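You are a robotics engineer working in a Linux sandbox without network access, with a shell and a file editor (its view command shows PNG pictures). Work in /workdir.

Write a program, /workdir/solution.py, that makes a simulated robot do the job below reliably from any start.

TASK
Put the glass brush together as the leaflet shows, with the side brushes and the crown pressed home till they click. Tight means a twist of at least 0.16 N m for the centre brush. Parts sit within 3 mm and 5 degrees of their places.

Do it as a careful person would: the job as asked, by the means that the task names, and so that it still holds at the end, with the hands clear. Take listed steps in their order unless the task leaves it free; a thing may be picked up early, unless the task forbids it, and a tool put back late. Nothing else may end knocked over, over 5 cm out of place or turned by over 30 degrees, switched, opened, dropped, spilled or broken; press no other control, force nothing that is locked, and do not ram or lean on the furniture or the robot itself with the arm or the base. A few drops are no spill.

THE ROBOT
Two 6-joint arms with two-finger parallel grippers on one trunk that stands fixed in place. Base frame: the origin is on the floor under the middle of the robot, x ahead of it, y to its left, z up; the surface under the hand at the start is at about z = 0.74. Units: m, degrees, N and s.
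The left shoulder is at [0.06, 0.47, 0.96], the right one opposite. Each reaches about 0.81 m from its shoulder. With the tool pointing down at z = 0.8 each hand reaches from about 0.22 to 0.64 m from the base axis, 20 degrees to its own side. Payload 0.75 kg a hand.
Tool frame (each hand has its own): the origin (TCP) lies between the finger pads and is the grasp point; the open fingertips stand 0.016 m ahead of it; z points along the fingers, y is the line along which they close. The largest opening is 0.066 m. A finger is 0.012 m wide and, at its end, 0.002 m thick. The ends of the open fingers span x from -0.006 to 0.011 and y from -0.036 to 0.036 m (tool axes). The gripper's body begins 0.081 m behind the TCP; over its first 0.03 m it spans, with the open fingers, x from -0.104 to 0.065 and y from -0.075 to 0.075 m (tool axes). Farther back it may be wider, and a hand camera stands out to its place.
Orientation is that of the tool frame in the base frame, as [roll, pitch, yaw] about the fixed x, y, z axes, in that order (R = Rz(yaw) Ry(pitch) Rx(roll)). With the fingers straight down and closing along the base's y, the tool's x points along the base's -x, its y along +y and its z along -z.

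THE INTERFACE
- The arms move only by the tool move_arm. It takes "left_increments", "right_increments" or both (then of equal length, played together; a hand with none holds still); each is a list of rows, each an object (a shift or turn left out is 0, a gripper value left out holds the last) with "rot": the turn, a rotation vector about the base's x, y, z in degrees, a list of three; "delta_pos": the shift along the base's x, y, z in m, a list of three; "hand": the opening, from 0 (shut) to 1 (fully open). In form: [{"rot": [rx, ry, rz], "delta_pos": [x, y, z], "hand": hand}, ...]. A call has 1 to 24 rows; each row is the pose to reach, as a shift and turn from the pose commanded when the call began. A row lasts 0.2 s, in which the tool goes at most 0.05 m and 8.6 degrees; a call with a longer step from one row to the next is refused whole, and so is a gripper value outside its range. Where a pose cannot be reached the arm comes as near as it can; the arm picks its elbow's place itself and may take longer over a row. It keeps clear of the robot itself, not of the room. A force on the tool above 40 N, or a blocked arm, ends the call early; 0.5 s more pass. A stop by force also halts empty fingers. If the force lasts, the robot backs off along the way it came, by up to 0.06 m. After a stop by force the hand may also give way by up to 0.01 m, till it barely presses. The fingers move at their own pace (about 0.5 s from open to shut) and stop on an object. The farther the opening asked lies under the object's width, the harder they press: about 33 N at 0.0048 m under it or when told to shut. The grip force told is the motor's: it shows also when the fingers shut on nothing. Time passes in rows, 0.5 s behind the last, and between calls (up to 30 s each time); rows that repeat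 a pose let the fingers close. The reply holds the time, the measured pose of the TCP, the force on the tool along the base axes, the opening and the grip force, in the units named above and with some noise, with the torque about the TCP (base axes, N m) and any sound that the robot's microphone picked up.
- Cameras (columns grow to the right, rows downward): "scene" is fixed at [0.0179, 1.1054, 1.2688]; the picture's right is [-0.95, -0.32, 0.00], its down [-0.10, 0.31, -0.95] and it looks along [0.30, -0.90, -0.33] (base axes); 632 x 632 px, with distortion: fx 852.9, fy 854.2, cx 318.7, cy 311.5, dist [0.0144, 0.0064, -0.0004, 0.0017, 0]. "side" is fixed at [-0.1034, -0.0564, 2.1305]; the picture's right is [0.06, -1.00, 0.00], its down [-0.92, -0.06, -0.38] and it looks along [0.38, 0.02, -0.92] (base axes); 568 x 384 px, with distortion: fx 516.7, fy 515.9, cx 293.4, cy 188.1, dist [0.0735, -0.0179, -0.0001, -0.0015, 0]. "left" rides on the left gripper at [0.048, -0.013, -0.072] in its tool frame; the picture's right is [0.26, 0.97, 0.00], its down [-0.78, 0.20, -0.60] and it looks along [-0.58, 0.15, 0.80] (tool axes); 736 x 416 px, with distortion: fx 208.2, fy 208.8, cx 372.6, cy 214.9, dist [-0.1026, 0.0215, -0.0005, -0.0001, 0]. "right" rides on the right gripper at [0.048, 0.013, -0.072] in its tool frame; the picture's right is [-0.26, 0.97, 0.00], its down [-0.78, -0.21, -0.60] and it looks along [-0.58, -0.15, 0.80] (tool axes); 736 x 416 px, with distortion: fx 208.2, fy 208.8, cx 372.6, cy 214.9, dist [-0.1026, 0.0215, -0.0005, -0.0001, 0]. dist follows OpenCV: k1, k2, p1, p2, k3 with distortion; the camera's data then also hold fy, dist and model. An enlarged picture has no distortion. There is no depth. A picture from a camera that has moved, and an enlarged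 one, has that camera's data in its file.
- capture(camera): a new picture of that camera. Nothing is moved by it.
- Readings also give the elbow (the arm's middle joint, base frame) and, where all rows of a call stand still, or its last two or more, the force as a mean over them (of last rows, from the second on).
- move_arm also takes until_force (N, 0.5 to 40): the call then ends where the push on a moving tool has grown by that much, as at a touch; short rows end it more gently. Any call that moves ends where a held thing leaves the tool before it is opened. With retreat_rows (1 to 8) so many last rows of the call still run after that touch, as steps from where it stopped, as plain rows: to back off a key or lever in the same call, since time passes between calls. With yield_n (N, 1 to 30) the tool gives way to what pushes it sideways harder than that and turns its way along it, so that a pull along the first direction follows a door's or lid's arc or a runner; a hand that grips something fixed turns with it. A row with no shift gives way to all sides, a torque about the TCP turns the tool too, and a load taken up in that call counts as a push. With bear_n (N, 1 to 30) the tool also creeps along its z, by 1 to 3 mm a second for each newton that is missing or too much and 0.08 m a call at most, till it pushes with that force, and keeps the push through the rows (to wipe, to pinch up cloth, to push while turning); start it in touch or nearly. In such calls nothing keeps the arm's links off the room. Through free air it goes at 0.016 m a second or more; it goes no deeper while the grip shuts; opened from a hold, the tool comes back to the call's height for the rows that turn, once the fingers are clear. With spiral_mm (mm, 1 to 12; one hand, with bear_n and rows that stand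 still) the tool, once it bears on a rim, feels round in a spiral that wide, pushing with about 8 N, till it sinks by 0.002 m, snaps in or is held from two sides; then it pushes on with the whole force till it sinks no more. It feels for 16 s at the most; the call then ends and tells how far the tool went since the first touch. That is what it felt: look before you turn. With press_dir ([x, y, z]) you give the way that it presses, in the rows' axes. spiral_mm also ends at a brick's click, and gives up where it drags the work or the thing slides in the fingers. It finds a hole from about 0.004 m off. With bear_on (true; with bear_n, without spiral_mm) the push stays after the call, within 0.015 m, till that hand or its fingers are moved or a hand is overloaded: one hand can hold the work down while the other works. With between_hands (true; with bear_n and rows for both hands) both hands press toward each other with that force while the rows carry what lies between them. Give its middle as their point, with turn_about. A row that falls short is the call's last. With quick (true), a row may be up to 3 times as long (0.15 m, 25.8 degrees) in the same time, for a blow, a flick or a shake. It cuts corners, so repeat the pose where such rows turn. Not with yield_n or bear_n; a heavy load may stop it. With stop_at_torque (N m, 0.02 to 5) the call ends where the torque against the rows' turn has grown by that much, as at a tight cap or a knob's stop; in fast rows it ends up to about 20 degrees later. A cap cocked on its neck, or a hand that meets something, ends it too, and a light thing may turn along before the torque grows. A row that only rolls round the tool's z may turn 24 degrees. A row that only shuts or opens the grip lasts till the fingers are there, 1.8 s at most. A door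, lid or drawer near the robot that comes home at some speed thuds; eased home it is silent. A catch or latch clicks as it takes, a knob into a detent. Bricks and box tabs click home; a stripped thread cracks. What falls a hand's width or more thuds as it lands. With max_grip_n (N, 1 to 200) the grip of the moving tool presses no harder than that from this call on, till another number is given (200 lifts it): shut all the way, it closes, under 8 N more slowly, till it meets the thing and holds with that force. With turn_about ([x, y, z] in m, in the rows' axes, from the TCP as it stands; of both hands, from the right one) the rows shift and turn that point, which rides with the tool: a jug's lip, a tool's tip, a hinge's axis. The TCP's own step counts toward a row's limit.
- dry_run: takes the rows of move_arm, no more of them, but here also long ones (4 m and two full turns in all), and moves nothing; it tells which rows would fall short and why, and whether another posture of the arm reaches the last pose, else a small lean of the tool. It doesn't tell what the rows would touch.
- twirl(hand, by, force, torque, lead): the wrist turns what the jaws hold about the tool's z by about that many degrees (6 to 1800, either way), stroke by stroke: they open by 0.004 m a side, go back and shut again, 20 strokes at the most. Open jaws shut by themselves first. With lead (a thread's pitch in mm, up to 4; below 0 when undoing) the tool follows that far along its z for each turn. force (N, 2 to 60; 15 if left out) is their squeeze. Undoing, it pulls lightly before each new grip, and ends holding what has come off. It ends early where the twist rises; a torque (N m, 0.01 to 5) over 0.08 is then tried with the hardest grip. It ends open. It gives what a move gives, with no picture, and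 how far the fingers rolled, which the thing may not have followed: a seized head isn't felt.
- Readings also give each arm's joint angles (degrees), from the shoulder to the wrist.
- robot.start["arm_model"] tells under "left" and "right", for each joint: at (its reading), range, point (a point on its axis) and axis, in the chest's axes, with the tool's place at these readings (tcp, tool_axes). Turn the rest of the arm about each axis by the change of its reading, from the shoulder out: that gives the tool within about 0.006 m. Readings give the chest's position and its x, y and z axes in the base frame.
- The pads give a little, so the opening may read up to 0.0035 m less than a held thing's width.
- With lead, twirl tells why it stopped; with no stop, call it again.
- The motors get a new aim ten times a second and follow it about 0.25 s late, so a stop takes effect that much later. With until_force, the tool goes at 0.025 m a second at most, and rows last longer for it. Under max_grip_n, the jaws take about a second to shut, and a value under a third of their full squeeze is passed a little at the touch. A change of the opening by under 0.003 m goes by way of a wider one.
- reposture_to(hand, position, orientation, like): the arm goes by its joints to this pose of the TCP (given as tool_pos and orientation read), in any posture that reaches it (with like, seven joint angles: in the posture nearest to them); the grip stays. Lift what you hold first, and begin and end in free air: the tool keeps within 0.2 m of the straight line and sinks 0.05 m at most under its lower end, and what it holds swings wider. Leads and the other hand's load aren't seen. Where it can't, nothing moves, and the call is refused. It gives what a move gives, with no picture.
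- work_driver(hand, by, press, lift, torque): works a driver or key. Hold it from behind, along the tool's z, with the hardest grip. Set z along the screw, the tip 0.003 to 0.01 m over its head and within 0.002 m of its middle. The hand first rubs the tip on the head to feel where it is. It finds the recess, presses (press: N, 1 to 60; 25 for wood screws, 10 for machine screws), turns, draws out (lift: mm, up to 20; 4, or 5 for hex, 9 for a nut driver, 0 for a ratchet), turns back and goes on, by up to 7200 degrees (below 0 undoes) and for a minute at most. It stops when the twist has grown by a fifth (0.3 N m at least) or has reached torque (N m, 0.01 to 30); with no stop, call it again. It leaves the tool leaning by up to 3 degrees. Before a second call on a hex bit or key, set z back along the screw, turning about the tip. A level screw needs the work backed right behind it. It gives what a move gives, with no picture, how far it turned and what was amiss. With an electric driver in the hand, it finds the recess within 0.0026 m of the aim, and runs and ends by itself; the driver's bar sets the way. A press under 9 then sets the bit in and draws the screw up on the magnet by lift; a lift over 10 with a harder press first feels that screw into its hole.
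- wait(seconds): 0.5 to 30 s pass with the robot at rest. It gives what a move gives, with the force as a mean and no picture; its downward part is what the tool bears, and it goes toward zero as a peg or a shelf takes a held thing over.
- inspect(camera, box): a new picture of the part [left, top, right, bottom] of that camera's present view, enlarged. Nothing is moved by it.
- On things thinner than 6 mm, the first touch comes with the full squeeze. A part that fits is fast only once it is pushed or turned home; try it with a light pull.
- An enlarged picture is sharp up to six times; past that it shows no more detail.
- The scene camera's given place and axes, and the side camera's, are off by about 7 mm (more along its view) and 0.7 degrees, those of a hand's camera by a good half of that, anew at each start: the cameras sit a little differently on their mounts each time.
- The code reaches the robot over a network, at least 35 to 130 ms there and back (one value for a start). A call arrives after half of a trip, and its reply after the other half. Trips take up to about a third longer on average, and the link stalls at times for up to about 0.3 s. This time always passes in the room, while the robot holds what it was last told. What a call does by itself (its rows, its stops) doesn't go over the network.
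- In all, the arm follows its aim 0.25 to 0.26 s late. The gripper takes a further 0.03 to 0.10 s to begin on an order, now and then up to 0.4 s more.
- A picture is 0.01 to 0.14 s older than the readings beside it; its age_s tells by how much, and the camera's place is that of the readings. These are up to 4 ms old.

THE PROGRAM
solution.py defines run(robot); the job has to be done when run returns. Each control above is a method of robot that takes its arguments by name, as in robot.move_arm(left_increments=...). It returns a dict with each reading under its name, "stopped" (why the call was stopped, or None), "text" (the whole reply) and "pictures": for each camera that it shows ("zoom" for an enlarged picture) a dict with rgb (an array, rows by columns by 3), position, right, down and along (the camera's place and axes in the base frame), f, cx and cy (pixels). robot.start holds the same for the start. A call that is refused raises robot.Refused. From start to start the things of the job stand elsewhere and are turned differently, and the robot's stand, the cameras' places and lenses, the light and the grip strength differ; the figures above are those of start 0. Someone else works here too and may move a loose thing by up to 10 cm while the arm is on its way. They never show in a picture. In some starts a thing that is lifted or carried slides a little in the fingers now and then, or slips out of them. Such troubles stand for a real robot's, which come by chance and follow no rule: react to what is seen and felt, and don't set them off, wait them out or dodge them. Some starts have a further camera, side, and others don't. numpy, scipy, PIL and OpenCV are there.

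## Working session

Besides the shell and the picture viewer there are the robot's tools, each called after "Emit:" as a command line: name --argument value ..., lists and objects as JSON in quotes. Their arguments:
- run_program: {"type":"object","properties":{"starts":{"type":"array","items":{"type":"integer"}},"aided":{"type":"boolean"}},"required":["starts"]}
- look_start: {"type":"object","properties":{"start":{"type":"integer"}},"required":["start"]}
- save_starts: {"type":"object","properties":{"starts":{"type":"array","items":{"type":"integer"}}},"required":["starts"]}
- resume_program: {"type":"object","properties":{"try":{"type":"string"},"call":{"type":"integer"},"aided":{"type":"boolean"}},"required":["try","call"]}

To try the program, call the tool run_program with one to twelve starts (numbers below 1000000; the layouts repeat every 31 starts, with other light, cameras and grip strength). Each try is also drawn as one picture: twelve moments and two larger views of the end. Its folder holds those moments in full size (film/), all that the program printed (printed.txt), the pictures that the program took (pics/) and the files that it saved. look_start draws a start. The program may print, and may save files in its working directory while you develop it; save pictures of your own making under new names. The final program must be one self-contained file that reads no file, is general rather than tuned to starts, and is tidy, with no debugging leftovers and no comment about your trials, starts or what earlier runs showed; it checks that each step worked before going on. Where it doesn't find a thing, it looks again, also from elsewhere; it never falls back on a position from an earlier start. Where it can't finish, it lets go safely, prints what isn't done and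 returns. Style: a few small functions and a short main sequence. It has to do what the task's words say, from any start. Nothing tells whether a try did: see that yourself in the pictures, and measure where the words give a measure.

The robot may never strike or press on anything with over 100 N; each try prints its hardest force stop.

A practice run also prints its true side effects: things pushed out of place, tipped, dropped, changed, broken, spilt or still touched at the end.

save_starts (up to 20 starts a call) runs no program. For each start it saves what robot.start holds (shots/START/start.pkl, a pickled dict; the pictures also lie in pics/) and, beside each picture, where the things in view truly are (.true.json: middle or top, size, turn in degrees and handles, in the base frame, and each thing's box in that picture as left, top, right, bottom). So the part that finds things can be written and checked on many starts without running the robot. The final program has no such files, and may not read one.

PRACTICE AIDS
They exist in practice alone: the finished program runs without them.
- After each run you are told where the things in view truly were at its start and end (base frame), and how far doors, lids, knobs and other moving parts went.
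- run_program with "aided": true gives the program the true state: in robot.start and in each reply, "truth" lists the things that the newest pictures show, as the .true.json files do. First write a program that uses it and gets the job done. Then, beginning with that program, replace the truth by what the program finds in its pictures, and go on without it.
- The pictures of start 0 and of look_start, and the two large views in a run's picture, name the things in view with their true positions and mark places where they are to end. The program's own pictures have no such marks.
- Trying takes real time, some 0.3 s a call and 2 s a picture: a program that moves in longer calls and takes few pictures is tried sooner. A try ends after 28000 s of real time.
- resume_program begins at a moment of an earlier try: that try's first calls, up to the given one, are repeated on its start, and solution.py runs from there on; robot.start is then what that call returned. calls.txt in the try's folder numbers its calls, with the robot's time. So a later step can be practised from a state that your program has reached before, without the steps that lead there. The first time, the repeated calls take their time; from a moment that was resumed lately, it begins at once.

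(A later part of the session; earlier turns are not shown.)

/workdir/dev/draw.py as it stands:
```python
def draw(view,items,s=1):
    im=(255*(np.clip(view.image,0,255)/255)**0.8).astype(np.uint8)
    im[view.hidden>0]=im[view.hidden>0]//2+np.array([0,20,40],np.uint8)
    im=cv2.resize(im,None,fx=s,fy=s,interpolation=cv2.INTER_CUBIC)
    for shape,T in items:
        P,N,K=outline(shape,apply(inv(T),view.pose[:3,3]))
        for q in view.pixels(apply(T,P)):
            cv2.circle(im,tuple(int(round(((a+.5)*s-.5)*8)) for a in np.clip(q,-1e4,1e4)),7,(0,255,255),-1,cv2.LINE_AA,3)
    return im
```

```bash
cd /workdir; cat src/e_survey.py src/f_route.py
```

```text
# ---------------------------------------------------------------- finding things

def grid(xs, ys, zs):
    return np.stack(np.meshgrid(xs, ys, zs, indexing='ij'), -1)


def overview(cell, count):
    """Wide pictures that together show the whole table and the leaflet from several sides."""
    points = grid(np.linspace(0.24, 0.72, 9), np.linspace(-0.6, 0.48, 19), [0.77, 0.88]).reshape(-1, 3)
    points = points[(points[:, 2] > 0.8) == (points[:, 0] > 0.62)]
    wanted, views = np.ones(len(points)), []
    for arm in cell.arms:
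        for _ in range(count):
            targets = points[cell.random.integers(len(points), size=12000)]
            q = cell.viewpoints(arm, targets, (0.3, 0.5), len(targets))
            eyes = arm.tool(q) @ arm.eye
            local = apply(inv(eyes), points)
            arm.camera.pose = np.eye(4)
            seen = arm.camera.shows(arm.camera.pixels(local)) * np.clip(2.5 - 3.5 * norm(local, axis=-1), 0, 1)
            apart = np.min([norm(eyes[:, :3, 3] - v.pose[:3, 3], axis=1) for v in views] + [np.full(len(q), 0.16)], axis=0)
            best = np.argmax(seen @ wanted * (apart + 0.03) / (8 + norm(q - arm.q, axis=1)))
            cell.travel(arm, q[best])
            views.append(cell.snap(arm))
            wanted *= 1 - 0.6 * seen[best]
        cell.park(arm)
    return views


def sightings(cell, arm, count):
    """The base as one hand's camera sees it from so many different postures."""
    visited, sights, weights = [], [], (2, 2, 2, 1.5, 1.5, 0.7)
    while len(sights) < count:
        if len(visited) > len(sights) + 5:
            raise Trouble('the base is not seen well enough')
        options = cell.viewpoints(arm, cell.base.middle(), (0.24, 0.42))
        options = options[arm.tool(options)[:, 2, 2] < -0.5]
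        novelty = cdist(options * weights, np.array(visited or [arm.q]) * weights).min(1)
        visited.append(options[np.argmax(novelty * bool(visited) - 0.25 * norm(options - arm.q, axis=1))])
        cell.travel(arm, visited[-1])
        view = cell.snap(arm, apply(cell.base.pose @ shift(z=0.02), grid([-0.07, 0.07], [-0.07, 0.07], [0]).reshape(-1, 3)))
        arm.told_eye = inv(arm.told_tool) @ view.told
        fit = find_base(view)
        if fit:
            sights.append((arm, view.told, inv(view.pose) @ fit.pose))
    cell.park(arm)
    return sights


def calibrate(cell):
    """Finds the base, and fits both arms' errors and the base's place to many looks at it."""
    for arm in cell.arms:
        cell.park(arm)
    fits = [fit for fit in map(find_base, overview(cell, 1)) if fit] or [fit for fit in map(find_base, overview(cell, 4)) if fit]
    if not fits:
        raise Trouble('the base is not found')
    rough = levelled(max(fits, key=lambda fit: fit.score * fit.support).pose)
    cell.base = Thing('base', rough)
    sights = [sight for k, count in ((0, 8), (1, 9), (0, 1)) for sight in sightings(cell, cell.arms[k], count)]
    sizes = np.tile(np.repeat([1 * DEG, 3 * DEG, 5 * MM, 0.4 * DEG, 4 * MM, 0.4 * DEG], 3), 2)
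    noise = np.array([0.4 * MM, 0.4 * MM, 0.6 * MM, 0.1 * DEG, 0.1 * DEG, 0.1 * DEG])

    def misfit(x):
        for arm, errors in zip(cell.arms, np.split(x[:36] * sizes, 2)):
            arm.adjust(errors)
        cell.base.pose = rough @ shift(*x[36:38] * MM) @ turn('z', x[38] * DEG)
        gaps = [inv(arm.camera_pose(told) @ seen) @ cell.base.pose for arm, told, seen in sights]
        return np.r_[np.ravel([untwist(T @ turn('z', np.pi * (T[0, 0] < 0))) / noise for T in gaps]), x[:36]]

    x = least_squares(misfit, least_squares(misfit, np.zeros(39)).x, loss='soft_l1', f_scale=2).x
    left = abs(misfit(x)[:-36]).reshape(-1, 6)
    DEBUG('calib', np.sqrt((left ** 2).mean(0)), 'max', left.max(0), 'last', left[-1, :2], 'x', abs(x[:36]).max().round(1))
    if np.median(left) > 1.5 or left[:, :2].max() > 8 or abs(x[:36]).max() > 5:
        misfit(np.zeros(39))
        raise Trouble('the looks at the base do not agree')


def find_leaflet(views):
    """The foot of the leaning plane on which the pictures' prints agree best."""
    greys = [np.log(view.image.mean(2) + 20) for view in views]
    prints = [np.clip(cv2.GaussianBlur(g, (0, 0), 1.5) - cv2.GaussianBlur(g, (0, 0), 5), -0.15, 0.15) for g in greys]
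    sheet = grid([0], np.arange(-0.5, 0.4, 0.008), np.arange(0.02, 0.29, 0.008))[0]

    def match(x, yaw):
        place = shift(x, 0, TABLE) @ turn('z', yaw)
        pixels = [view.pixels(apply(place @ turn('y', LEAN), sheet)) for view in views]
        shown = np.array([view.shows(p) for view, p in zip(views, pixels)])
        values = shown * [view.lookup(image, p) for view, image, p in zip(views, prints, pixels)]
        agree = (values.sum(0) ** 2 - (values ** 2).sum(0)) / (shown.sum(0) * (shown.sum(0) - 1) + 2)
        agree = np.convolve(agree.sum(1), np.hanning(54) ** 0.1, 'same')
        return agree.max(), place @ shift(y=sheet[agree.argmax(), 0, 1])

    return max((match(x, yaw) for x in np.arange(0.48, 0.8, 0.006) for yaw in np.arange(-20, 21, 2) * DEG),
               key=lambda found: found[0])[1]


def colour_evidence(views, colour, points):
    """How well the pictures agree that points have a colour (1) instead of being empty (-1)."""
    votes, count = np.zeros(points.shape[:-1], np.float32), 2
    for view in views:
        pixels = view.pixels(points)
        vote = np.where(view.mask(colour), 1, np.any([view.mask(other) for other in HUES], 0) - 1.0)
        shown = view.shows(pixels)
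        votes, count = votes + shown * view.lookup(vote, pixels), count + shown
    return votes / count


def resting_poses(thing):
    """The ways in which a thing may stand, lie or lean on the table, with its middle over the origin."""
    yaws = turn('z', np.arange(0, 360, 10) * DEG)
    if thing.name == 'base':
        return shift(z=TABLE) @ yaws
    if thing.name == 'guide ring':
        return shift(z=TABLE + 7 * MM) @ yaws[:9]
    lying = [shift(z=TABLE + max(3 * MM + thing.radius, 6 * MM + np.sin(rise) * thing.length / 2)) @ yaws
             @ turn('x', np.pi / 2 - rise) @ shift(z=-thing.length / 2) for rise in (0, 20 * DEG, 42 * DEG)]
    return np.vstack([[shift(z=TABLE + 3 * MM)], *lying])


def fit_resting(cell, thing, views, guess):
    """Fits a thing that is not held: plumb if it stands, and either way round if it lies."""
    if thing.name == 'base':
        tries, slack = [levelled(guess)], (8, 8, 1, 0.2, 0.2, 10)
    elif thing.name == 'guide ring':
        tries, slack = [guess @ turn('z', yaw * DEG) for yaw in (0, 12, -12)], (8, 8, 8, 8, 8, 10)
    elif guess[2, 2] > 0.97:
        height = guess[2, 3] if guess[2, 3] > TABLE + 18 * MM else TABLE + 3 * MM
        tries, slack = [shift(*guess[:2, 3], height)], (8, 8, 1, 0.2, 0.2, 1)
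    else:
        tries, slack = [guess, guess @ shift(z=thing.length) @ turn('x', np.pi)], (8, 8, 8, 8, 8, 1)
    return max((Fit(views, thing.shape, T, slack, 10, cell.beside(thing)) for T in tries), key=lambda fit: fit.score)


def likely_poses(cell, views, thing):
    """Yields the poses in which a thing's colours are best met in the pictures, place by place."""
    step, low = 6 * MM, TABLE + 6 * MM
    space = grid(np.arange(0.1, 0.8, step), np.arange(-0.75, 0.6, step), np.arange(low, 0.92, step))
    taken = np.any([cell.from_leaflet(space) < 5 * MM] + [other.distance(space) < 5 * MM for other in cell.beside(thing)], 0)
    bulk = grid(*[np.arange(-0.078, 0.079, step)] * 2, np.arange(0.004, min(thing.length, 0.17), step)).reshape(-1, 3)
    poses, scores = resting_poses(thing), []
    for colour in {colour for colour, _ in thing.shape} & set(HUES):
        core = bulk[thing.distance(bulk, np.eye(4), colour) < -2 * MM]
        if len(core):
            evidence = np.where(taken, -0.3, colour_evidence(views, colour, space)).astype(np.float32)
            core = apply(poses, core[np.linspace(0, len(core) - 1, 60).astype(int)])
            cells = np.rint((core - (0, 0, low)) / step).astype(int).clip(-99, space.shape[2] - 1)
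            scores.append([np.mean([np.roll(evidence[:, :, k], (-i, -j), (0, 1)) for i, j, k in each], 0) for each in cells])
    scores = np.mean(scores, 0)
    while scores.max() > 0.05:
        k, i, j = np.unravel_index(scores.argmax(), scores.shape)
        yield shift(*space[i, j, 0, :2]) @ poses[k]
        scores[:, norm(space[:, :, 0, :2] - space[i, j, 0, :2], axis=-1) < 0.04] = -1


def find(cell, views, thing):
    """Seeks a thing where it was last and then all over the table; tells if it was found."""
    last = [] if thing.pose is None else [thing.pose]
    for guess in itertools.chain(last, itertools.islice(likely_poses(cell, views, thing), 4)):
        fit = fit_resting(cell, thing, views, guess)
        DEBUG(' find', thing.name[:6], along(fit.pose, thing.length / 2) / MM, 's%.2f %.0f' % (fit.score, fit.support))
        if fit.score > 0.3 and fit.support > 40 and covered(views, thing, fit.pose):
            thing.pose = fit.pose
            return True
    return False


def covered(views, thing, place):
    """Tells if the pictures show a thing's colours inside it when it is at a place."""
    colour, size = max((each for each in thing.shape if each[0] in HUES), key=lambda each: each[1][4] * (each[1][3] - each[1][2]))
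    x, y, z0, z1, r0, _, bore, _ = size
    ring = apply(turn('z', np.arange(8)), np.array([(r0 + bore) / 2, 0, (z0 + z1) / 2])) + (x, y, 0)
    return colour_evidence(views, colour, apply(place, ring)).mean() > 0


def survey(cell):
    """Finds the leaflet, the base and all parts that are neither held nor mounted, in new pictures."""
    held = [arm.held for arm in cell.arms if arm.held]
    missing = [part for part in cell.parts if part not in held]
    cell.floor, cell.loose, views = HIGH, list(held), []
    for _ in range(3):
        views += overview(cell, 4)
        KEEP(views)
        if cell.leaflet_width > 1:
            cell.leaflet, cell.leaflet_width = find_leaflet(views), 0.48
        if find(cell, views, cell.base):
            for part in sorted(missing, key=lambda part: part.pose is None):
                if find(cell, views, part):
                    cell.loose.append(part)
                    missing.remove(part)
            if not missing:
                break
    cell.floor = LOW


# ---------------------------------------------------------------- grasps and routes

Grasp = namedtuple('Grasp', 'pose width cost mounts')
BACK = 35 * MM


def grasps(height, width, depth, tilts, mounts=True, out=0, turns=(0,)):
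    """Grasps at a height on a part's axis (mm), with the tool leaning away from that axis by the tilts."""
    return [Grasp(turn('z', a * DEG) @ shift(0, out * MM, height * MM) @ turn('y', tilt * DEG) @ turn('x', np.pi)
                  @ turn('z', flip) @ shift(-2 * MM, 0, -depth * MM), width * MM, abs(tilt) / 90 * mounts, mounts)
            for tilt in tilts for flip in (0, np.pi) for a in turns]


SIDE_GRASPS = grasps(129, 18, 8, range(0, 91, 15)) + grasps(66, 45, 9, (60, 75, 90, 105, 120), False)
GRASPS = {
    'centre brush': grasps(151, 29, 7, range(0, 91, 15)) + grasps(80, 53, 9, (60, 75, 90, 105, 120), False),
    'crown': grasps(8, 30, 12, range(0, 46, 15)),
    'red brush': SIDE_GRASPS,
    'blue brush': SIDE_GRASPS,
    'guide ring': grasps(6, 10, 12, (-30, -15, 0, 15, 30), out=58, turns=(33, 45, 57)),
}


def spins(thing):
    """The turns about its axis that leave a part as it was."""
    return turn('z', np.arange(0, 360, 90 if thing.name == 'guide ring' else 10) * DEG)


def spread(thing, width):
    """How far the fingers open to pass round a part."""
    return min(width + (12 if thing.name == 'guide ring' else 18) * MM, OPEN)


def strain(cell, arm, thing, T, gap, rise):
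    """How hard it is to work at these tool poses: to be there, back off and rise; infinite if impossible."""
    q = arm.solve(np.array([T, T @ shift(z=-BACK), shift(z=rise) @ T]))
    slack = np.where(abs(T[..., 2, 1]) < 0.3, leeway(q).min(0), -1)
    free = np.full(slack.shape, -1.0)
    if (slack > 1 * DEG).any():
        free[slack > 1 * DEG] = cell.clearance(arm, q[:, slack > 1 * DEG], gap, ignore=thing, floor=TABLE - 4 * MM).min(0)
    return np.where(free > 0, 4 * DEG / abs(slack) + 2 * MM / abs(free), np.inf)


def winding(arm, T):
    """A small cost for tool poses that twist the wrist far."""
    return 0.02 * abs(arm.solve(T)[:, [3, 5]]).sum(1)


def easiest(cell, arm, thing, place, grasp, rise):
    """The strain and the tool's pose for the best turn of a grasp about a part that is at a place."""
    T = place @ spins(thing) @ grasp.pose
    costs = strain(cell, arm, thing, T, spread(thing, grasp.width), rise)
    costs += 0.5 * (1 + T[:, 2, 2]) * (place[2, 2] < 0.9) + winding(arm, T)
    return costs.min(), T[costs.argmin()]


def mountings(cell, thing, seat):
    """The arms and grasps that can set a part on its seat, with their costs, the best first."""
    found = [(grasp.cost + easiest(cell, arm, thing, seat, grasp, 45 * MM)[0], arm, grasp)
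             for arm in cell.arms for grasp in GRASPS[thing.name] if grasp.mounts]
    return sorted((each for each in found if each[0] < np.inf), key=lambda each: each[0])


def free_turns(thing, held_at, grasp):
    """The tool poses of a grasp, in the part's frame, that keep clear of a hand that holds it already."""
    T = spins(thing)[::2] @ grasp.pose
    ours, theirs = (np.vstack([finger_balls(gap), PALM_BALLS]) for gap in (OPEN, spread(thing, grasp.width)))
    gaps = [cdist(apply(held_at, ours[:, :3]), apply(each, theirs[:, :3])) - theirs[:, 3] - ours[:, 3:] for each in T]
    return T[np.min(gaps, axis=(1, 2)) > 18 * MM]


def heir(ends, giver, thing, held_at):
    """The cost and the grasp with which the other hand best takes a part over."""
    return next(((cost + 0.7, grasp) for cost, arm, grasp in ends
                 if arm is not giver and len(free_turns(thing, held_at, grasp)) > 3), (np.inf, None))


def plan(cell, thing, seat):
    """The best way to a seat: its cost, and the arm, grasp and tool pose with which to take the part."""
    ends, routes = mountings(cell, thing, seat), [(np.inf, None, None, None)]
    for arm, grasp in itertools.product(cell.arms, GRASPS[thing.name]):
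        cost, T = easiest(cell, arm, thing, thing.pose, grasp, 50 * MM)
        if grasp.mounts:
            routes += [(cost + onward, arm, grasp, T) for onward, who, how in ends if who is arm and how is grasp]
        elif cost < np.inf:
            routes.append((cost + heir(ends, arm, thing, grasp.pose)[0], arm, grasp, T))
    return min(routes, key=lambda route: route[0])


def meeting(cell, giver, grasp):
    """The joint angles of both arms at which the other hand can take a held part by this grasp."""
    taker, thing, count = cell.other(giver), giver.held, 20000
    places = frames(unit(cell.random.normal(0, 1, (count, 3)) + UP), cell.random.normal(0, 1, (count, 3)))
    places[:, :3, 3] = cell.random.uniform((0.25, -0.2, 0.88), (0.45, 0.2, 1.1), (count, 3))
    places = places[leeway(giver.solve(places @ inv(giver.grasp))) > 12 * DEG][:1500]
    giving, turns = giver.solve(places @ inv(giver.grasp)), free_turns(thing, inv(giver.grasp), grasp)
    taking = taker.solve(places[:, None] @ turns)
    slack = np.minimum(leeway(giving)[:, None], leeway(taking))
    merit = np.minimum(slack, 25 * DEG) + (0.2 * places[:, 2, 2] - 0.5 * places[:, 2, 3])[:, None]
    for i, j in zip(*np.unravel_index(np.argsort(-merit, axis=None)[:400], merit.shape)):
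        (ours, sizes), (theirs, radii) = giver.balls(giving[i]), taker.balls(taking[i, j], spread(thing, grasp.width))
        free = min(cell.clearance(giver, giving[i], load=cell.load(giver)), cell.clearance(taker, taking[i, j], ignore=thing))
        if slack[i, j] > 10 * DEG and free > 50 * MM and (cdist(ours, theirs) - radii - sizes[:, None]).min() > 17 * MM:
            return giving[i], taking[i, j]
    raise Trouble(f'the hands cannot meet to pass the {thing.name}')
```

```bash
cd /workdir; cat src/g_work.py; cat dev/debug.py dev/lib.py dev/show.py dev/p2.py
```

```text
# ---------------------------------------------------------------- taking, passing and putting down

def refit(cell, thing, views, slack, reach=8):
    """Corrects a thing's pose by new pictures, searching wider if it is not where it was thought to be."""
    guess = levelled(thing.pose) if thing.name == 'base' else thing.pose
    fits = [Fit(views, thing.shape, guess, slack, reach, cell.beside(thing))]
    while len(fits) < 6 and max(fit.score for fit in fits) < 0.36:
        nudge = cell.random.normal(0, 1.2, 6) * slack * np.repeat([MM, DEG], 3)
        fits.append(Fit(views, thing.shape, guess @ twist(nudge), slack, 1.5 * reach, cell.beside(thing)))
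    fit = max(fits, key=lambda fit: fit.score)
    SEEN(thing, views, fit)
    if fit.score < 0.24:
        raise Trouble(f'the {thing.name} is not where it should be')
    thing.pose = fit.pose


def locate(cell, arm, thing):
    cell.park(cell.other(arm))
    views = cell.look(arm, thing)
    fit = fit_resting(cell, thing, views, thing.pose)
    SEEN(thing, views, fit)
    if fit.score < 0.3 or not covered(views, thing, fit.pose):
        raise Trouble(f'the {thing.name} is not where it was seen')
    thing.pose = fit.pose


def close_on(cell, arm, thing, grasp, T):
    """Brings the open hand before a part, sees that it is still there, and grips it."""
    arm.gap = spread(thing, grasp.width)
    cell.approach(arm, T @ shift(z=-BACK))
    views = [cell.snap(arm, thing.marks())]
    fit = Fit(views, thing.shape, thing.pose, (1, 1, 1, 0.2, 0.2, 0.5), 5, cell.beside(thing))
    SEEN(thing, views, fit)
    if fit.score < 0.22 and fit.count > 40:
        raise Trouble(f'the {thing.name} has moved')
    T, thing.pose = fit.pose @ inv(thing.pose) @ T, fit.pose
    arm.glide(T, 3, 8 * MM)
    grip = inv(arm.tool()) @ thing.pose
    width = arm.grip(0)
    STATE(arm, 'grip', T)
    if not grasp.width - 6 * MM < width < grasp.width + 9 * MM:
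        back_off(arm, spread(thing, max(width, grasp.width)))
        raise Trouble(f'the fingers missed the {thing.name}')
    arm.held, arm.grasp, arm.width, arm.mounts = thing, grip, width, grasp.mounts


def back_off(arm, gap):
    arm.held = None
    arm.grip(gap)
    arm.glide(arm.tool() @ shift(z=-BACK), pace=8 * MM)


def let_go(arm):
    arm.ease()
    back_off(arm, spread(arm.held, arm.width) - 2 * MM)


def take(cell, thing, seat):
    """Picks a part up with a grasp that leads on to its seat."""
    locate(cell, plan(cell, thing, seat)[1] or cell.arms[int(thing.middle()[1] < 0)], thing)
    cost, arm, grasp, T = plan(cell, thing, seat)
    if cost == np.inf:
        raise Trouble(f'no hand can bring the {thing.name} to its place')
    cell.park(cell.other(arm))
    DEBUG('take', thing.name, arm.side, round(np.arccos(-grasp.pose[2, 2]) / DEG), grasp.mounts, 'cost %.2f' % cost)
    close_on(cell, arm, thing, grasp, T)
    arm.glide(shift(z=50 * MM) @ T, pace=8 * MM)
    cell.withdraw(arm)
    return arm


def measure_held(cell, arm, also=()):
    """The free hand looks how a part lies in the other one."""
    views = cell.look(cell.other(arm), arm.held, also)
    refit(cell, arm.held, views, (6, 6, 6, 3, 3, 3))
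    arm.grasp = inv(arm.tool()) @ arm.held.pose
    return views


def hand_over(cell, giver, seat):
    thing, taker = giver.held, cell.other(giver)
    grasp = heir(mountings(cell, thing, seat), giver, thing, inv(giver.grasp))[1]
    if not grasp:
        put_down(cell, giver)
        raise Trouble(f'the {taker.side} hand cannot take the {thing.name} over')
    DEBUG('pass', round(np.arccos(-grasp.pose[2, 2]) / DEG))
    giving, taking = meeting(cell, giver, grasp)
    cell.park(taker)
    cell.travel(giver, giving)
    measure_held(cell, giver)
    close_on(cell, taker, thing, grasp, nearest(thing.pose @ spins(thing) @ grasp.pose, taker.tool(taking)))
    let_go(giver)
    cell.park(giver)
    return taker


def put_down(cell, arm):
    """Sets a held part down on a free spot of the table, lying if the grasp allows it."""
    thing, count = arm.held, 6000
    poses = resting_poses(thing)[:37]
    poses = np.vstack([poses, np.repeat(poses[:1], 12, 0)])[cell.random.integers(len(poses) + 12, size=count)]
    places = poses @ spins(thing)[cell.random.integers(len(spins(thing)), size=count)]
    places[:, :3, 3] += cell.random.uniform((0.28, -0.5, -5 * MM), (0.52, 0.4, -5 * MM), (count, 3))
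    points = apply(places, apply(inv(thing.pose), thing.marks()))
    free = np.min([other.distance(points) for other in cell.beside(thing)] + [cell.from_leaflet(points)], axis=(0, 2))
    T = places @ inv(arm.grasp)
    costs = strain(cell, arm, thing, T, spread(thing, arm.width), 50 * MM) + 0.05 / np.maximum(free, 1e-4)
    costs += (places[:, 2, 2] > 0.9) * (thing.length > 0.1)
    if costs.min() > 10:
        raise Trouble(f'no spot to put the {thing.name} down')
    cell.park(cell.other(arm))
    cell.approach(arm, shift(z=40 * MM) @ T[costs.argmin()])
    arm.glide(T[costs.argmin()], pace=4 * MM, learn=0)
    let_go(arm)


# ---------------------------------------------------------------- mounting

def seat_of(cell, step):
    return cell.base.pose @ shift(*step.seat)


def above_seat(cell, thing, step):
    """How high a part stands over its seat; infinite if it is beside it or askew."""
    T = inv(seat_of(cell, step)) @ thing.pose
    askew = norm(along(T, thing.length / 2)[:2]) > 3.5 * MM or abs(T[2, 2]) < np.cos(4 * DEG)
    return np.inf if askew else along(T, thing.length / 2)[2] - thing.length / 2


def press(arm, T, clicks):
    """Leans on the part from the shoulder, newton by newton, till it is home; tells if it is."""
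    for _ in range(10 if clicks else 4):
        if arm.clicked if clicks else arm.tool()[2, 3] < T[2, 3] + 1.5 * MM:
            return True
        if arm.command([arm.aim + np.array([0, norm(chain(arm.q)[2][:2, 3]) * DEG, 0, 0, 0, 0])], rest=2):
            break
        STATE(arm, 'press', T)
    return arm.clicked or arm.tool()[2, 3] < T[2, 3] + (1 if clicks else 6) * MM


def set_in(cell, arm, step):
    """Carries the held part over its seat, lines it up by the other hand's pictures, and sets it home."""
    thing, hover = arm.held, shift(z=step.entry + 18 * MM)
    options = seat_of(cell, step) @ spins(thing) @ inv(arm.grasp)
    costs = strain(cell, arm, thing, options, spread(thing, arm.width), 45 * MM) + winding(arm, options)
    if costs.min() == np.inf:
        put_down(cell, arm)
        raise Trouble(f'the {thing.name} has to be taken anew')
    cell.park(cell.other(arm))
    cell.approach(arm, hover @ options[costs.argmin()])
    for _ in range(3):
        views = measure_held(cell, arm, [cell.base.marks(seat_of(cell, step)[:3, 3])])
        refit(cell, cell.base, views, (5, 5, 1, 0.2, 0.2, 8))
        T = nearest(seat_of(cell, step) @ spins(thing) @ inv(arm.grasp), arm.tool())
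        if leeway(arm.solve(T)) < 0 or not arm.holds():
            break
        arm.glide(shift(z=step.entry + 4 * MM) @ T, 4)
        STATE(arm, 'hover', shift(z=step.entry + 4 * MM) @ T)
        arm.clicked = False
        arm.glide(T, pace=3 * MM, learn=0)
        STATE(arm, 'down', T)
        if arm.tool()[2, 3] < T[2, 3] + step.entry - 4 * MM and press(arm, T, step.clicks):
            return let_go(arm)
        arm.ease()
        arm.glide(hover @ T, pace=4 * MM)
    raise Trouble(f'the {thing.name} does not go in')


def check_seat(cell, thing, step, arm):
    """Looks how high a part that was let go stands over its seat."""
    views = cell.look(arm, thing, [cell.base.marks(thing.middle())])
    refit(cell, cell.base, views, (5, 5, 1, 0.2, 0.2, 8))
    thing.pose = seat_of(cell, step)
    refit(cell, thing, views, (1, 1, 5, 5, 5, 1) if thing.name == 'guide ring' else (1, 1, 5, 0.7, 0.7, 1), 6)
    DEBUG('  above seat %.1f' % (above_seat(cell, thing, step) / MM))
    return above_seat(cell, thing, step)


def stroke_plan(cell, brush):
    """The arm and the tool's poses, about the brush's foot, of the longest easy clockwise stroke."""
    turns, options = turn('z', np.arange(0, -360, -6) * DEG), []
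    for arm, grasp in itertools.product(cell.arms, grasps(150, 29, 6, (0, 10, 20, 30, 45))):
        ways = turns @ grasp.pose @ shift(2 * MM)
        costs = strain(cell, arm, brush, shift(*brush.pose[:3, 3]) @ ways, spread(brush, grasp.width), 0)
        for count in (41, 31, 21, 14, 9):
            worst = np.max([np.roll(costs, -k) for k in range(count)], axis=0)
            options.append((worst.min() + grasp.cost + 9 / count, arm, np.roll(ways, -worst.argmin(), 0)[:count]))
    cost, arm, way = min(options, key=lambda option: option[0])
    if cost == np.inf:
        raise Trouble('no hand can turn the centre brush')
    DEBUG('strokes', arm.side, round(np.arccos(-way[0, 2, 2]) / DEG), len(way))
    return arm, way


def screw_home(cell, brush):
    """Turns the centre brush stroke by stroke till two strokes running are stopped by its twist."""
    arm, way = stroke_plan(cell, brush)
    height, turned, stops, arm.gap = brush.pose[2, 3] - TABLE, 0, 0, 46 * MM
    cell.park(cell.other(arm))
    cell.approach(arm, shift(*brush.pose[:3, 3]) @ way[0] @ shift(z=-BACK))
    while stops < 2 and turned < 5 * 360:
        seat = np.array([0, 0, max(height - 1.5 * MM * turned / 360, SCREWED_HOME)])
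        whole = cell.base.joined(brush, seat)
        views = [cell.snap(arm, cell.base.marks())]
        fit = Fit(views, whole.shape, levelled(whole.pose), (4, 4, 0.3, 0.1, 0.1, 10), 8)
        SEEN(whole, views, fit)
        if fit.score < 0.24:
            raise Trouble('the base has moved')
        cell.base.pose, brush.pose = fit.pose, shift(*apply(fit.pose, seat))
        arm.glide(brush.pose @ way[0], 3, 8 * MM)
        if not 24 * MM < arm.grip(0) < 34 * MM:
            back_off(arm, 46 * MM)
            raise Trouble('the fingers missed the centre brush')
        path = arm.solve(brush.pose @ way)
        stopped = arm.drive(path[1:], 0, stop_at_torque=0.22)
        reached = norm(path - arm.q, axis=1).argmin()
        turned, stops = turned + 6 * reached, stops + 1 if stopped and (stops == 0 or reached < 10) else 0
        DEBUG('  stroke', 6 * reached, 'M', arm.read('moment').round(2).tolist(), (arm.tool() - brush.pose @ way[reached])[:3, 3] / MM, stopped)
        arm.grip(46 * MM)
        arm.drive(path[reached::-1])
    back_off(arm, 46 * MM)
    return arm, stops == 2


def choose(cell, step):
    """The loose part for a step; of two alike, the one that leaves the easier way for both."""
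    parts = [part for part in cell.loose if part.name == step.name]
    if not parts:
        raise Trouble(f'the {step.name} is not found')
    opposite = cell.base.pose @ shift(*step.seat * (-1, -1, 1))
    return min(parts, key=lambda part: -1 if above_seat(cell, part, step) < step.entry or len(parts) == 1 else
               plan(cell, part, seat_of(cell, step))[0]
               + sum(min(plan(cell, other, opposite)[0], 5) for other in parts if other is not part))


def mount(cell, step):
    """Does one step of the leaflet, from whatever state the part is in, and checks it."""
    arm = next((arm for arm in cell.arms if arm.held), None)
    thing, viewer = arm.held if arm else choose(cell, step), cell.arms[1]
    if arm or step.clicks or above_seat(cell, thing, step) > 2.5 * MM:
        arm = arm or take(cell, thing, seat_of(cell, step))
        if not arm.mounts:
            arm = hand_over(cell, arm, seat_of(cell, step))
        set_in(cell, arm, step)
        viewer = cell.other(arm)
        cell.park(arm)
    if check_seat(cell, thing, step, viewer) > (4 if step.clicks else 2.5) * MM:
        raise Trouble(f'the {thing.name} is not on its seat')
    if thing.name == 'centre brush':
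        arm, tight = screw_home(cell, thing)
        step = step._replace(seat=np.array([0, 0, SCREWED_HOME]))
        if check_seat(cell, thing, step, arm) > 2 * MM or not tight:
            raise Trouble('the centre brush is not tight')
    cell.base = cell.base.joined(thing, step.seat)
    cell.loose.remove(thing)
    cell.parts.remove(thing)


# ---------------------------------------------------------------- the job

def regain(cell):
    """After a trouble: sees what the hands still hold, brings them clear and looks the table over."""
    for arm in cell.arms:
        if arm.held and (not arm.holds() or cell.other(arm).held and not arm.mounts):
            back_off(arm, spread(arm.held, arm.width))
    for arm in cell.arms:
        cell.park(arm)
    survey(cell)


def persist(cell, action, recovery, tries):
    for attempt in range(tries):
        try:
            if attempt:
                recovery(cell)
            return action(cell)
        except (Trouble, cell.robot.Refused) as trouble:
            print(f'Trouble: {trouble}.')
    raise Trouble('giving up')


def retire(cell):
    for arm in cell.arms:
        if arm.held and arm.holds():
            put_down(cell, arm)
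    for arm in cell.arms:
        cell.park(arm)


def run(robot):
    cell, steps = Cell(robot), list(STEPS)
    try:
        persist(cell, calibrate, retire, 3)
        persist(cell, survey, retire, 2)
        while steps:
            persist(cell, lambda cell: mount(cell, steps[0]), regain, 6)
            print(f'The {steps.pop(0).name} is mounted.')
    except Trouble:
        print('Not mounted:', ', '.join(step.name for step in steps))
    with contextlib.suppress(Trouble):
        persist(cell, retire, lambda cell: None, 3)


# ---- development helpers
import pickle, time, traceback
np.set_printoptions(precision=1, suppress=True, linewidth=170)
LOG = []
def DEBUG(*a):
    print(*a)
def SAVE():
    pickle.dump(LOG, open('log.pkl', 'wb'))
def truth_of(robot, name, reply=None):
    return [t for t in (reply or robot.start).get('truth', []) if t['name'] == name]
def keep(view, tag, **kw):
    LOG.append(dict(tag=tag, image=np.clip(view.image, 0, 255).astype(np.uint8), hidden=np.packbits(view.hidden), pose=view.pose, told=view.told, focal=view.focal, centre=view.centre, lens=view.lens, **kw))
CALLS = []
def TRACE(arm, control, options):
    r = arm.reading
    CALLS.append(dict(side=arm.side, control=control, options=options, t=r['t'], q=arm.q, aim=arm.aim.copy(), force=arm.read('force'), moment=arm.read('moment'),
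        width=arm.read('width'), grip=arm.read('gripper_force'), stopped=r['stopped'], text=r['text'], tool=arm.tool()))
def SAVE():
    pickle.dump(LOG, open('log.pkl', 'wb')); pickle.dump(CALLS, open('calls.pkl', 'wb'))
def extra(arm):
    import re
    return ' | '.join(l for l in arm.reading['text'].split('\n') if not re.match(r'\s*(left_|right_|chest|t:)', l) and l.strip() and 'joints allow' not in l)[:300]
def cached(cell, path):
    c = pickle.load(open(path, 'rb'))
    for arm, e, x in zip(cell.arms, np.split(c['err'], 2), c['eyes']):
        arm.told_eye = x; arm.adjust(e)
    return c
def truth_pose(t):
    T = pose(position=t['centre']) @ turn('z', t['yaw'] * DEG)
    return T
def SEEN(thing, views, fit):
    d = untwist(inv(thing.pose) @ fit.pose)
    print(' see', thing.name[:6], len(views), 'mid', (along(fit.pose, thing.length / 2) - thing.middle()) / MM, 'rot', d[3:] / DEG, 's%.2f n%d' % (fit.score, fit.count))
    for v in views:
        if not hasattr(v, 'kept'): v.kept = len(LOG); keep(v, thing.name, items=[], call=len(CALLS))
        LOG[v.kept]['items'].append((thing.name, fit.pose))
def STATE(arm, tag, goal=None):
    e = (arm.tool() - goal)[:3, 3] / MM if goal is not None else arm.tool()[:3, 3] / MM
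    print(' ', tag, 't%.0f' % arm.reading['t'], e, 'F', arm.read('force'), 'w%.1f' % (arm.read('width') / MM), extra(arm))
def KEEP(views):
    for v in views:
        if not hasattr(v, 'kept'): v.kept = len(LOG); keep(v, 'wide', items=[], call=len(CALLS))
def SEEN(thing, views, fit):
    d = untwist(inv(thing.pose) @ fit.pose)
    print(' see', thing.name[:6], len(views), 'mid', (along(fit.pose, thing.length / 2) - thing.middle()) / MM, 'rot', d[3:] / DEG, 's%.2f n%d' % (fit.score, fit.count))
    for v in views:
        if not hasattr(v, 'kept'): v.kept = len(LOG); keep(v, thing.name, items=[], call=len(CALLS))
        LOG[v.kept]['items'].append((thing.shape, fit.pose))
def extra(arm):
    import re
    return ' | '.join(l for l in arm.reading['text'].split('\n') if not re.match(r'\s*(left_|right_|chest|t:|stops so far)', l) and l.strip() and 'joints allow' not in l)[:200]
def keep(view, tag, **kw):
    LOG.append(dict(tag=tag, jpg=cv2.imencode('.jpg', np.clip(view.image, 0, 255).astype(np.uint8), [cv2.IMWRITE_JPEG_QUALITY, 97, cv2.IMWRITE_JPEG_SAMPLING_FACTOR, cv2.IMWRITE_JPEG_SAMPLING_FACTOR_444])[1], hidden=np.packbits(view.hidden), pose=view.pose, told=view.told, focal=view.focal, centre=view.centre, lens=view.lens, **kw))
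import glob,os
exec(''.join(open(f).read() for f in sorted(glob.glob('/workdir/src/*.py'))))
np.set_printoptions(precision=2,suppress=True,linewidth=170)
import pickle,sys,time
from mont import mont
exec(open('/workdir/dev/draw.py').read())
exec(open('/workdir/dev/debug.py').read())
np.set_printoptions(precision=2,suppress=True,linewidth=170)
def unkeep(l):
    v=View.__new__(View); v.image=(l['image'] if 'image' in l else cv2.imdecode(l['jpg'],1)).astype(np.float32); v.size=np.array(v.image.shape[1::-1])
    v.hidden=np.unpackbits(l['hidden'])[:v.size.prod()].reshape(v.image.shape[:2]).copy()
    for k in ('pose','told','focal','centre','lens'): setattr(v,k,l[k])
    return v
import json
def truth(s):
    seen={}
    for f in glob.glob(f'/workdir/shots/{s}/**/*.true.json',recursive=True):
        j=json.load(open(f))
        for t in (j if isinstance(j,list) else j['things']): seen[(t['name'],tuple(t['centre']))]=t
    return list(seen.values())
class Fake:
    def __init__(s,n): s.start=pickle.load(open(f'/workdir/shots/{n}/start.pkl','rb'))
from lib import *
run,tags=sys.argv[1],sys.argv[2].split(',')
L=[l for l in pickle.load(open(f'runs/{run}/log.pkl','rb')) if l['tag'] in tags or tags==['all']]
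a=sys.argv[3:]; print(len(L))
if len(a)>2: L=eval('L['+a[2]+']')
ims=[draw(unkeep(l),l.get('items',[])) for l in L]
ims=[cv2.resize(i,None,fx=500/max(i.shape),fy=500/max(i.shape),interpolation=cv2.INTER_AREA) if len(a)>1 and float(a[1])<1 else i for i in ims]
mont('/tmp/a.png',ims,int(a[0]) if a else 2,max(1,float(a[1])) if len(a)>1 else 1)
from lib import *
import lib
for s in map(int,sys.argv[1:]):
    views=[unkeep(l) for l in pickle.load(open(f'runs/015_start{s}/log.pkl','rb'))]
    cell=Cell(Fake(s)); c=cached(cell,f'runs/015_start{s}/cal.pkl'); cell.base=Thing('base',shift(0.05)@c['base'])
    lib.overview=lambda cell,n:views; lib.KEEP=lambda v:None
    t0=time.time(); survey(cell); print(len(cell.loose),time.time()-t0)
    th=choose(cell,STEPS[2]); b=cell.loose[0]; b.pose=seat_of(cell,STEPS[0]); stroke_plan(cell,b)
```

```bash
cd /workdir; cat dev/draw.py; ls runs | tail -12; ls runs/017_start0; cut -c1-200 runs/017_start0/lines.txt | head -90
```

```text
def draw(view,items,s=1):
    im=(255*(np.clip(view.image,0,255)/255)**0.8).astype(np.uint8)
    im[view.hidden>0]=im[view.hidden>0]//2+np.array([0,20,40],np.uint8)
    im=cv2.resize(im,None,fx=s,fy=s,interpolation=cv2.INTER_CUBIC)
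    for shape,T in items:
        P,N,K=outline(shape,apply(inv(T),view.pose[:3,3]))
        for q in view.pixels(apply(T,P)):
            cv2.circle(im,tuple(int(round(((a+.5)*s-.5)*8)) for a in np.clip(q,-1e4,1e4)),7,(0,255,255),-1,cv2.LINE_AA,3)
    return im
015_start3
015_start4
015_start5
015_start6
015_start7
016_start0
017_start0
017_start1
017_start2
017_start3
017_start6
017_start7
calls.pkl
calls.txt
film
film.png
lines.txt
log.pkl
pics
printed.txt
solution.py
states.pkl
 201 c48 v0 calib [0.5 0.4 0.4 0.4 0.3 0.4] max [1.1 0.8 0.7 0.9 0.6 0.8] last [0.2 0.8] x 1.5
 258 c60 v8  find base [445.  -77.6 760.6] s0.71 1078
 258 c60 v8  find centre [ 565.7 -225.   826.9] s0.37 434
 258 c60 v8  find crown [ 352.1 -221.   769.3] s0.36 122
 258 c60 v8  find red br [411.  199.1 766.1] s0.57 378
 258 c60 v8  find red br [363.  315.1 820.6] s0.30 98
 258 c60 v8  find blue b [527.3  61.9 819.3] s0.46 492
 258 c60 v8  find blue b [355.9  19.2 763.6] s0.36 307
 258 c60 v8  find guide  [ 480.2 -446.6  754.6] s0.76 1421
 301 c64 v8  see centre 2 mid [-0.3  0.5 -0.3] rot [ 0.2  0.1 -0. ] s0.56 n626
 301 c64 v10 Trouble: the centre brush is not where it was seen.
 380 c82 v18  find base [444.6 -77.7 760.9] s0.73 1592
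 380 c82 v18  find centre [ 564.9 -225.9  826.7] s0.39 436
 380 c82 v18  find crown [ 352.6 -218.   770.8] s0.33 148
 380 c82 v18  find red br [411.9 198.5 772.4] s0.51 673
 380 c82 v18  find red br [361.9 308.7 820.4] s0.28 226
 380 c82 v18  find red br [361.9 308.6 820.4] s0.28 226
 380 c82 v18  find blue b [526.7  62.9 818.5] s0.55 357
 380 c82 v18  find blue b [356.   18.  762.4] s0.31 496
 380 c82 v18  find guide  [ 480.  -446.3  754.1] s0.66 991
 450 c97 v26  find base [444.5 -77.5 760.9] s0.72 3011
 450 c97 v26  find red br [361.9 308.5 820. ] s0.33 388
 473 c102 v26  see centre 2 mid [ 0.5  2.1 -0.3] rot [ 0.   0.1 -0. ] s0.60 n612
 473 c102 v28 Trouble: the centre brush is not where it was seen.
 548 c121 v36  find base [445.2 -78.  760.4] s0.68 1432
 548 c121 v36  find centre [ 564.9 -225.4  827.7] s0.36 485
 548 c121 v36  find crown [ 351.9 -226.1  763.5] s0.42 124
 548 c121 v36  find red br [412.5 199.2 770.8] s0.44 548
 548 c121 v36  find red br [363.6 311.1 820.4] s0.28 193
 548 c121 v36  find red br [363.6 311.1 820.4] s0.28 193
 548 c121 v36  find red br [353.4 348.4 788.3] s0.19 128
 548 c121 v36  find blue b [527.8  62.5 818.8] s0.42 532
 548 c121 v36  find blue b [342.   20.9 761.9] s0.52 593
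 548 c121 v36  find guide  [ 480.1 -446.5  754.5] s0.72 1220
 622 c138 v44  find base [445.1 -77.9 760. ] s0.67 2743
 622 c138 v44  find red br [363.  309.8 818.9] s0.28 407
 622 c138 v44  find red br [363.  309.9 818.9] s0.28 407
 702 c154 v52  find base [445.  -77.6 760. ] s0.68 3805
 702 c154 v52  find red br [363.1 310.  818.5] s0.31 641
 728 c159 v52  see centre 2 mid [ 0.2  1.  -0.9] rot [-0.2 -0.   0. ] s0.58 n662
 728 c159 v54 take centre brush right 15 True cost 0.47
 738 c162 v54  see centre 1 mid [-0.9 -0.1 -0.1] rot [ 0.1 -0.1  0. ] s0.65 n232
 744 c166 v55   grip t744 [ 1.9 -0.1  1.5] F [4.8 1.7 1.4] w28.7 
 765 c172 v55  see centre 2 mid [2.4 0.9 0.3] rot [ 0.4  0.3 -0. ] s0.57 n496
 765 c172 v57  see base 2 mid [-0.1  0.5 -0.5] rot [-0.   0.1 -0.2] s0.80 n597
 768 c174 v57   hover t768 [ 0.3 -0.1  0.3] F [-6.2 -6.  -3.8] w28.7 
 771 c175 v57   down t771 [ 0.3  0.1 -0.2] F [8.  7.3 6. ] w28.7 
 800 c185 v57  see base 2 mid [-0.1 -0.2  0.3] rot [-0.   0.   0.1] s0.79 n608
 800 c185 v59  see centre 2 mid [ 0.3 -0.3 -0.4] rot [-0.1 -0.1  0. ] s0.57 n606
 800 c185 v59   above seat -0.4
 800 c185 v59 strokes right 0 41
 821 c190 v59  see base 1 mid [ 0.3 -0.3  0.3] rot [-0.1 -0.3 -0. ] s0.70 n490
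 838 c196 v60   stroke 240 M [-0.07, 0.37, 0.11] [-3.   0.1 -1.1] None
 850 c199 v60  see base 1 mid [-2.8 -1.5 -0.1] rot [ 0.1  0.  -0. ] s0.45 n438
 865 c205 v61   stroke 240 M [0.29, -0.51, -0.04] [ 0.3 -0.7  0.2] None
 877 c208 v61  see base 1 mid [-0.1 -0.1  0. ] rot [-0.1 -0.1  0. ] s0.47 n443
 892 c214 v62   stroke 240 M [0.17, -0.06, 0.08] [-0.   0.1 -1.6] None
 903 c217 v62  see base 1 mid [ 0.1  0.3 -0. ] rot [ 0.  0. -0.] s0.44 n454
 918 c221 v63   stroke 240 M [-0.53, 0.45, 0.01] [-1.3 -0.9 -1.6] None
 929 c224 v63  see base 1 mid [-1.4  0.2  0. ] rot [-0.  -0.   9.2] s0.48 n452
 946 c230 v64   stroke 240 M [-0.08, 0.17, 0.27] [-1.1 -0.4 -0.9] None
 958 c233 v64  see base 1 mid [-1.3 -0.4  0.1] rot [0.1 0.1 4.9] s0.45 n468
 964 c238 v65   stroke 6 M [0.24, 0.03, -0.37] [-0.6 -0.6 -1.6] stopped in row 3 (right hand): the torque grew by the amount asked; the commanded pose is now the measured one
 967 c240 v65  see base 1 mid [-0.2 -0.3 -0.1] rot [-0.1 -0.   9.7] s0.48 n452
 974 c245 v66   stroke 6 M [0.13, -0.32, -0.38] [-0.7 -0.1  2.4] stopped in row 3 (right hand): the torque grew by the amount asked; the commanded pose is now the measured one
 998 c253 v66  see base 2 mid [ 0.5 -0.  -0.7] rot [-0.3  0.4 -4.2] s0.21 n590
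 998 c253 v68 Trouble: the base is not where it should be.
1063 c268 v76  find base [438.9 -79.6 759.7] s0.23 447
1063 c268 v76  find base [438.7 -79.3 761. ] s0.63 1246
1063 c268 v76  find centre [438.5 -79.1 857.7] s0.48 472
1063 c268 v76  find crown [ 351.7 -220.   768.3] s0.30 109
1063 c268 v76  find red br [411.8 198.8 771.7] s0.54 525
1063 c268 v76  find red br [362.5 309.6 819.1] s0.63 218
1063 c268 v76  find blue b [528.   62.1 820.2] s0.52 319
1063 c268 v76  find blue b [341.7  22.3 763.5] s0.44 653
1063 c268 v76  find guide  [ 480.  -445.8  754.5] s0.75 1426
1092 c272 v76  see base 2 mid [ 1.4  0.5 -1.8] rot [0.5 0.  0.1] s0.55 n603
1092 c272 v78  see centre 2 mid [ 0.4 -0.6 -4.6] rot [-0.4  0.1  0. ] s0.55 n619
1092 c272 v78   above seat -4.6
1092 c272 v78 strokes right 0 41
1100 c274 v78  see base 1 mid [-0.4 -0.9  1. ] rot [-0.5 -0.1 -0.1] s0.74 n467
1105 c277 v79   stroke 6 M [-0.42, 0.21, -0.32] [0.2 0.1 0. ] stopped in row 3 (right hand): the torque grew by the amount asked; the commanded pose is now the measured one
1108 c279 v79  see base 1 mid [-0.7  0.3  0.1] rot [ 0.   0.  -2.4] s0.73 n436
1114 c284 v80   stroke 6 M [-0.24, 0.06, -0.31] [ 0.3 -0.3  0.4] stopped in row 3 (right hand): the torque grew by the amount asked; the commanded pose is now the measured one
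1136 c292 v80  see base 2 mid [ 0.4  0.5 -1.1] rot [-0.1  0.4 -0. ] s0.58 n607
1136 c292 v82  see centre 2 mid [ 0.1  0.7 -0.4] rot [ 0.  -0.1  0. ] s0.49 n576
1136 c292 v82   above seat -0.4
1136 c292 v82 The centre brush is mounted.
1153 c296 v82  see crown 2 mid [ 0.9 -1.1 -1.5] rot [-9.5  0.8  0. ] s0.32 n195
1153 c296 v84 take crown right 15 True cost 0.84
```

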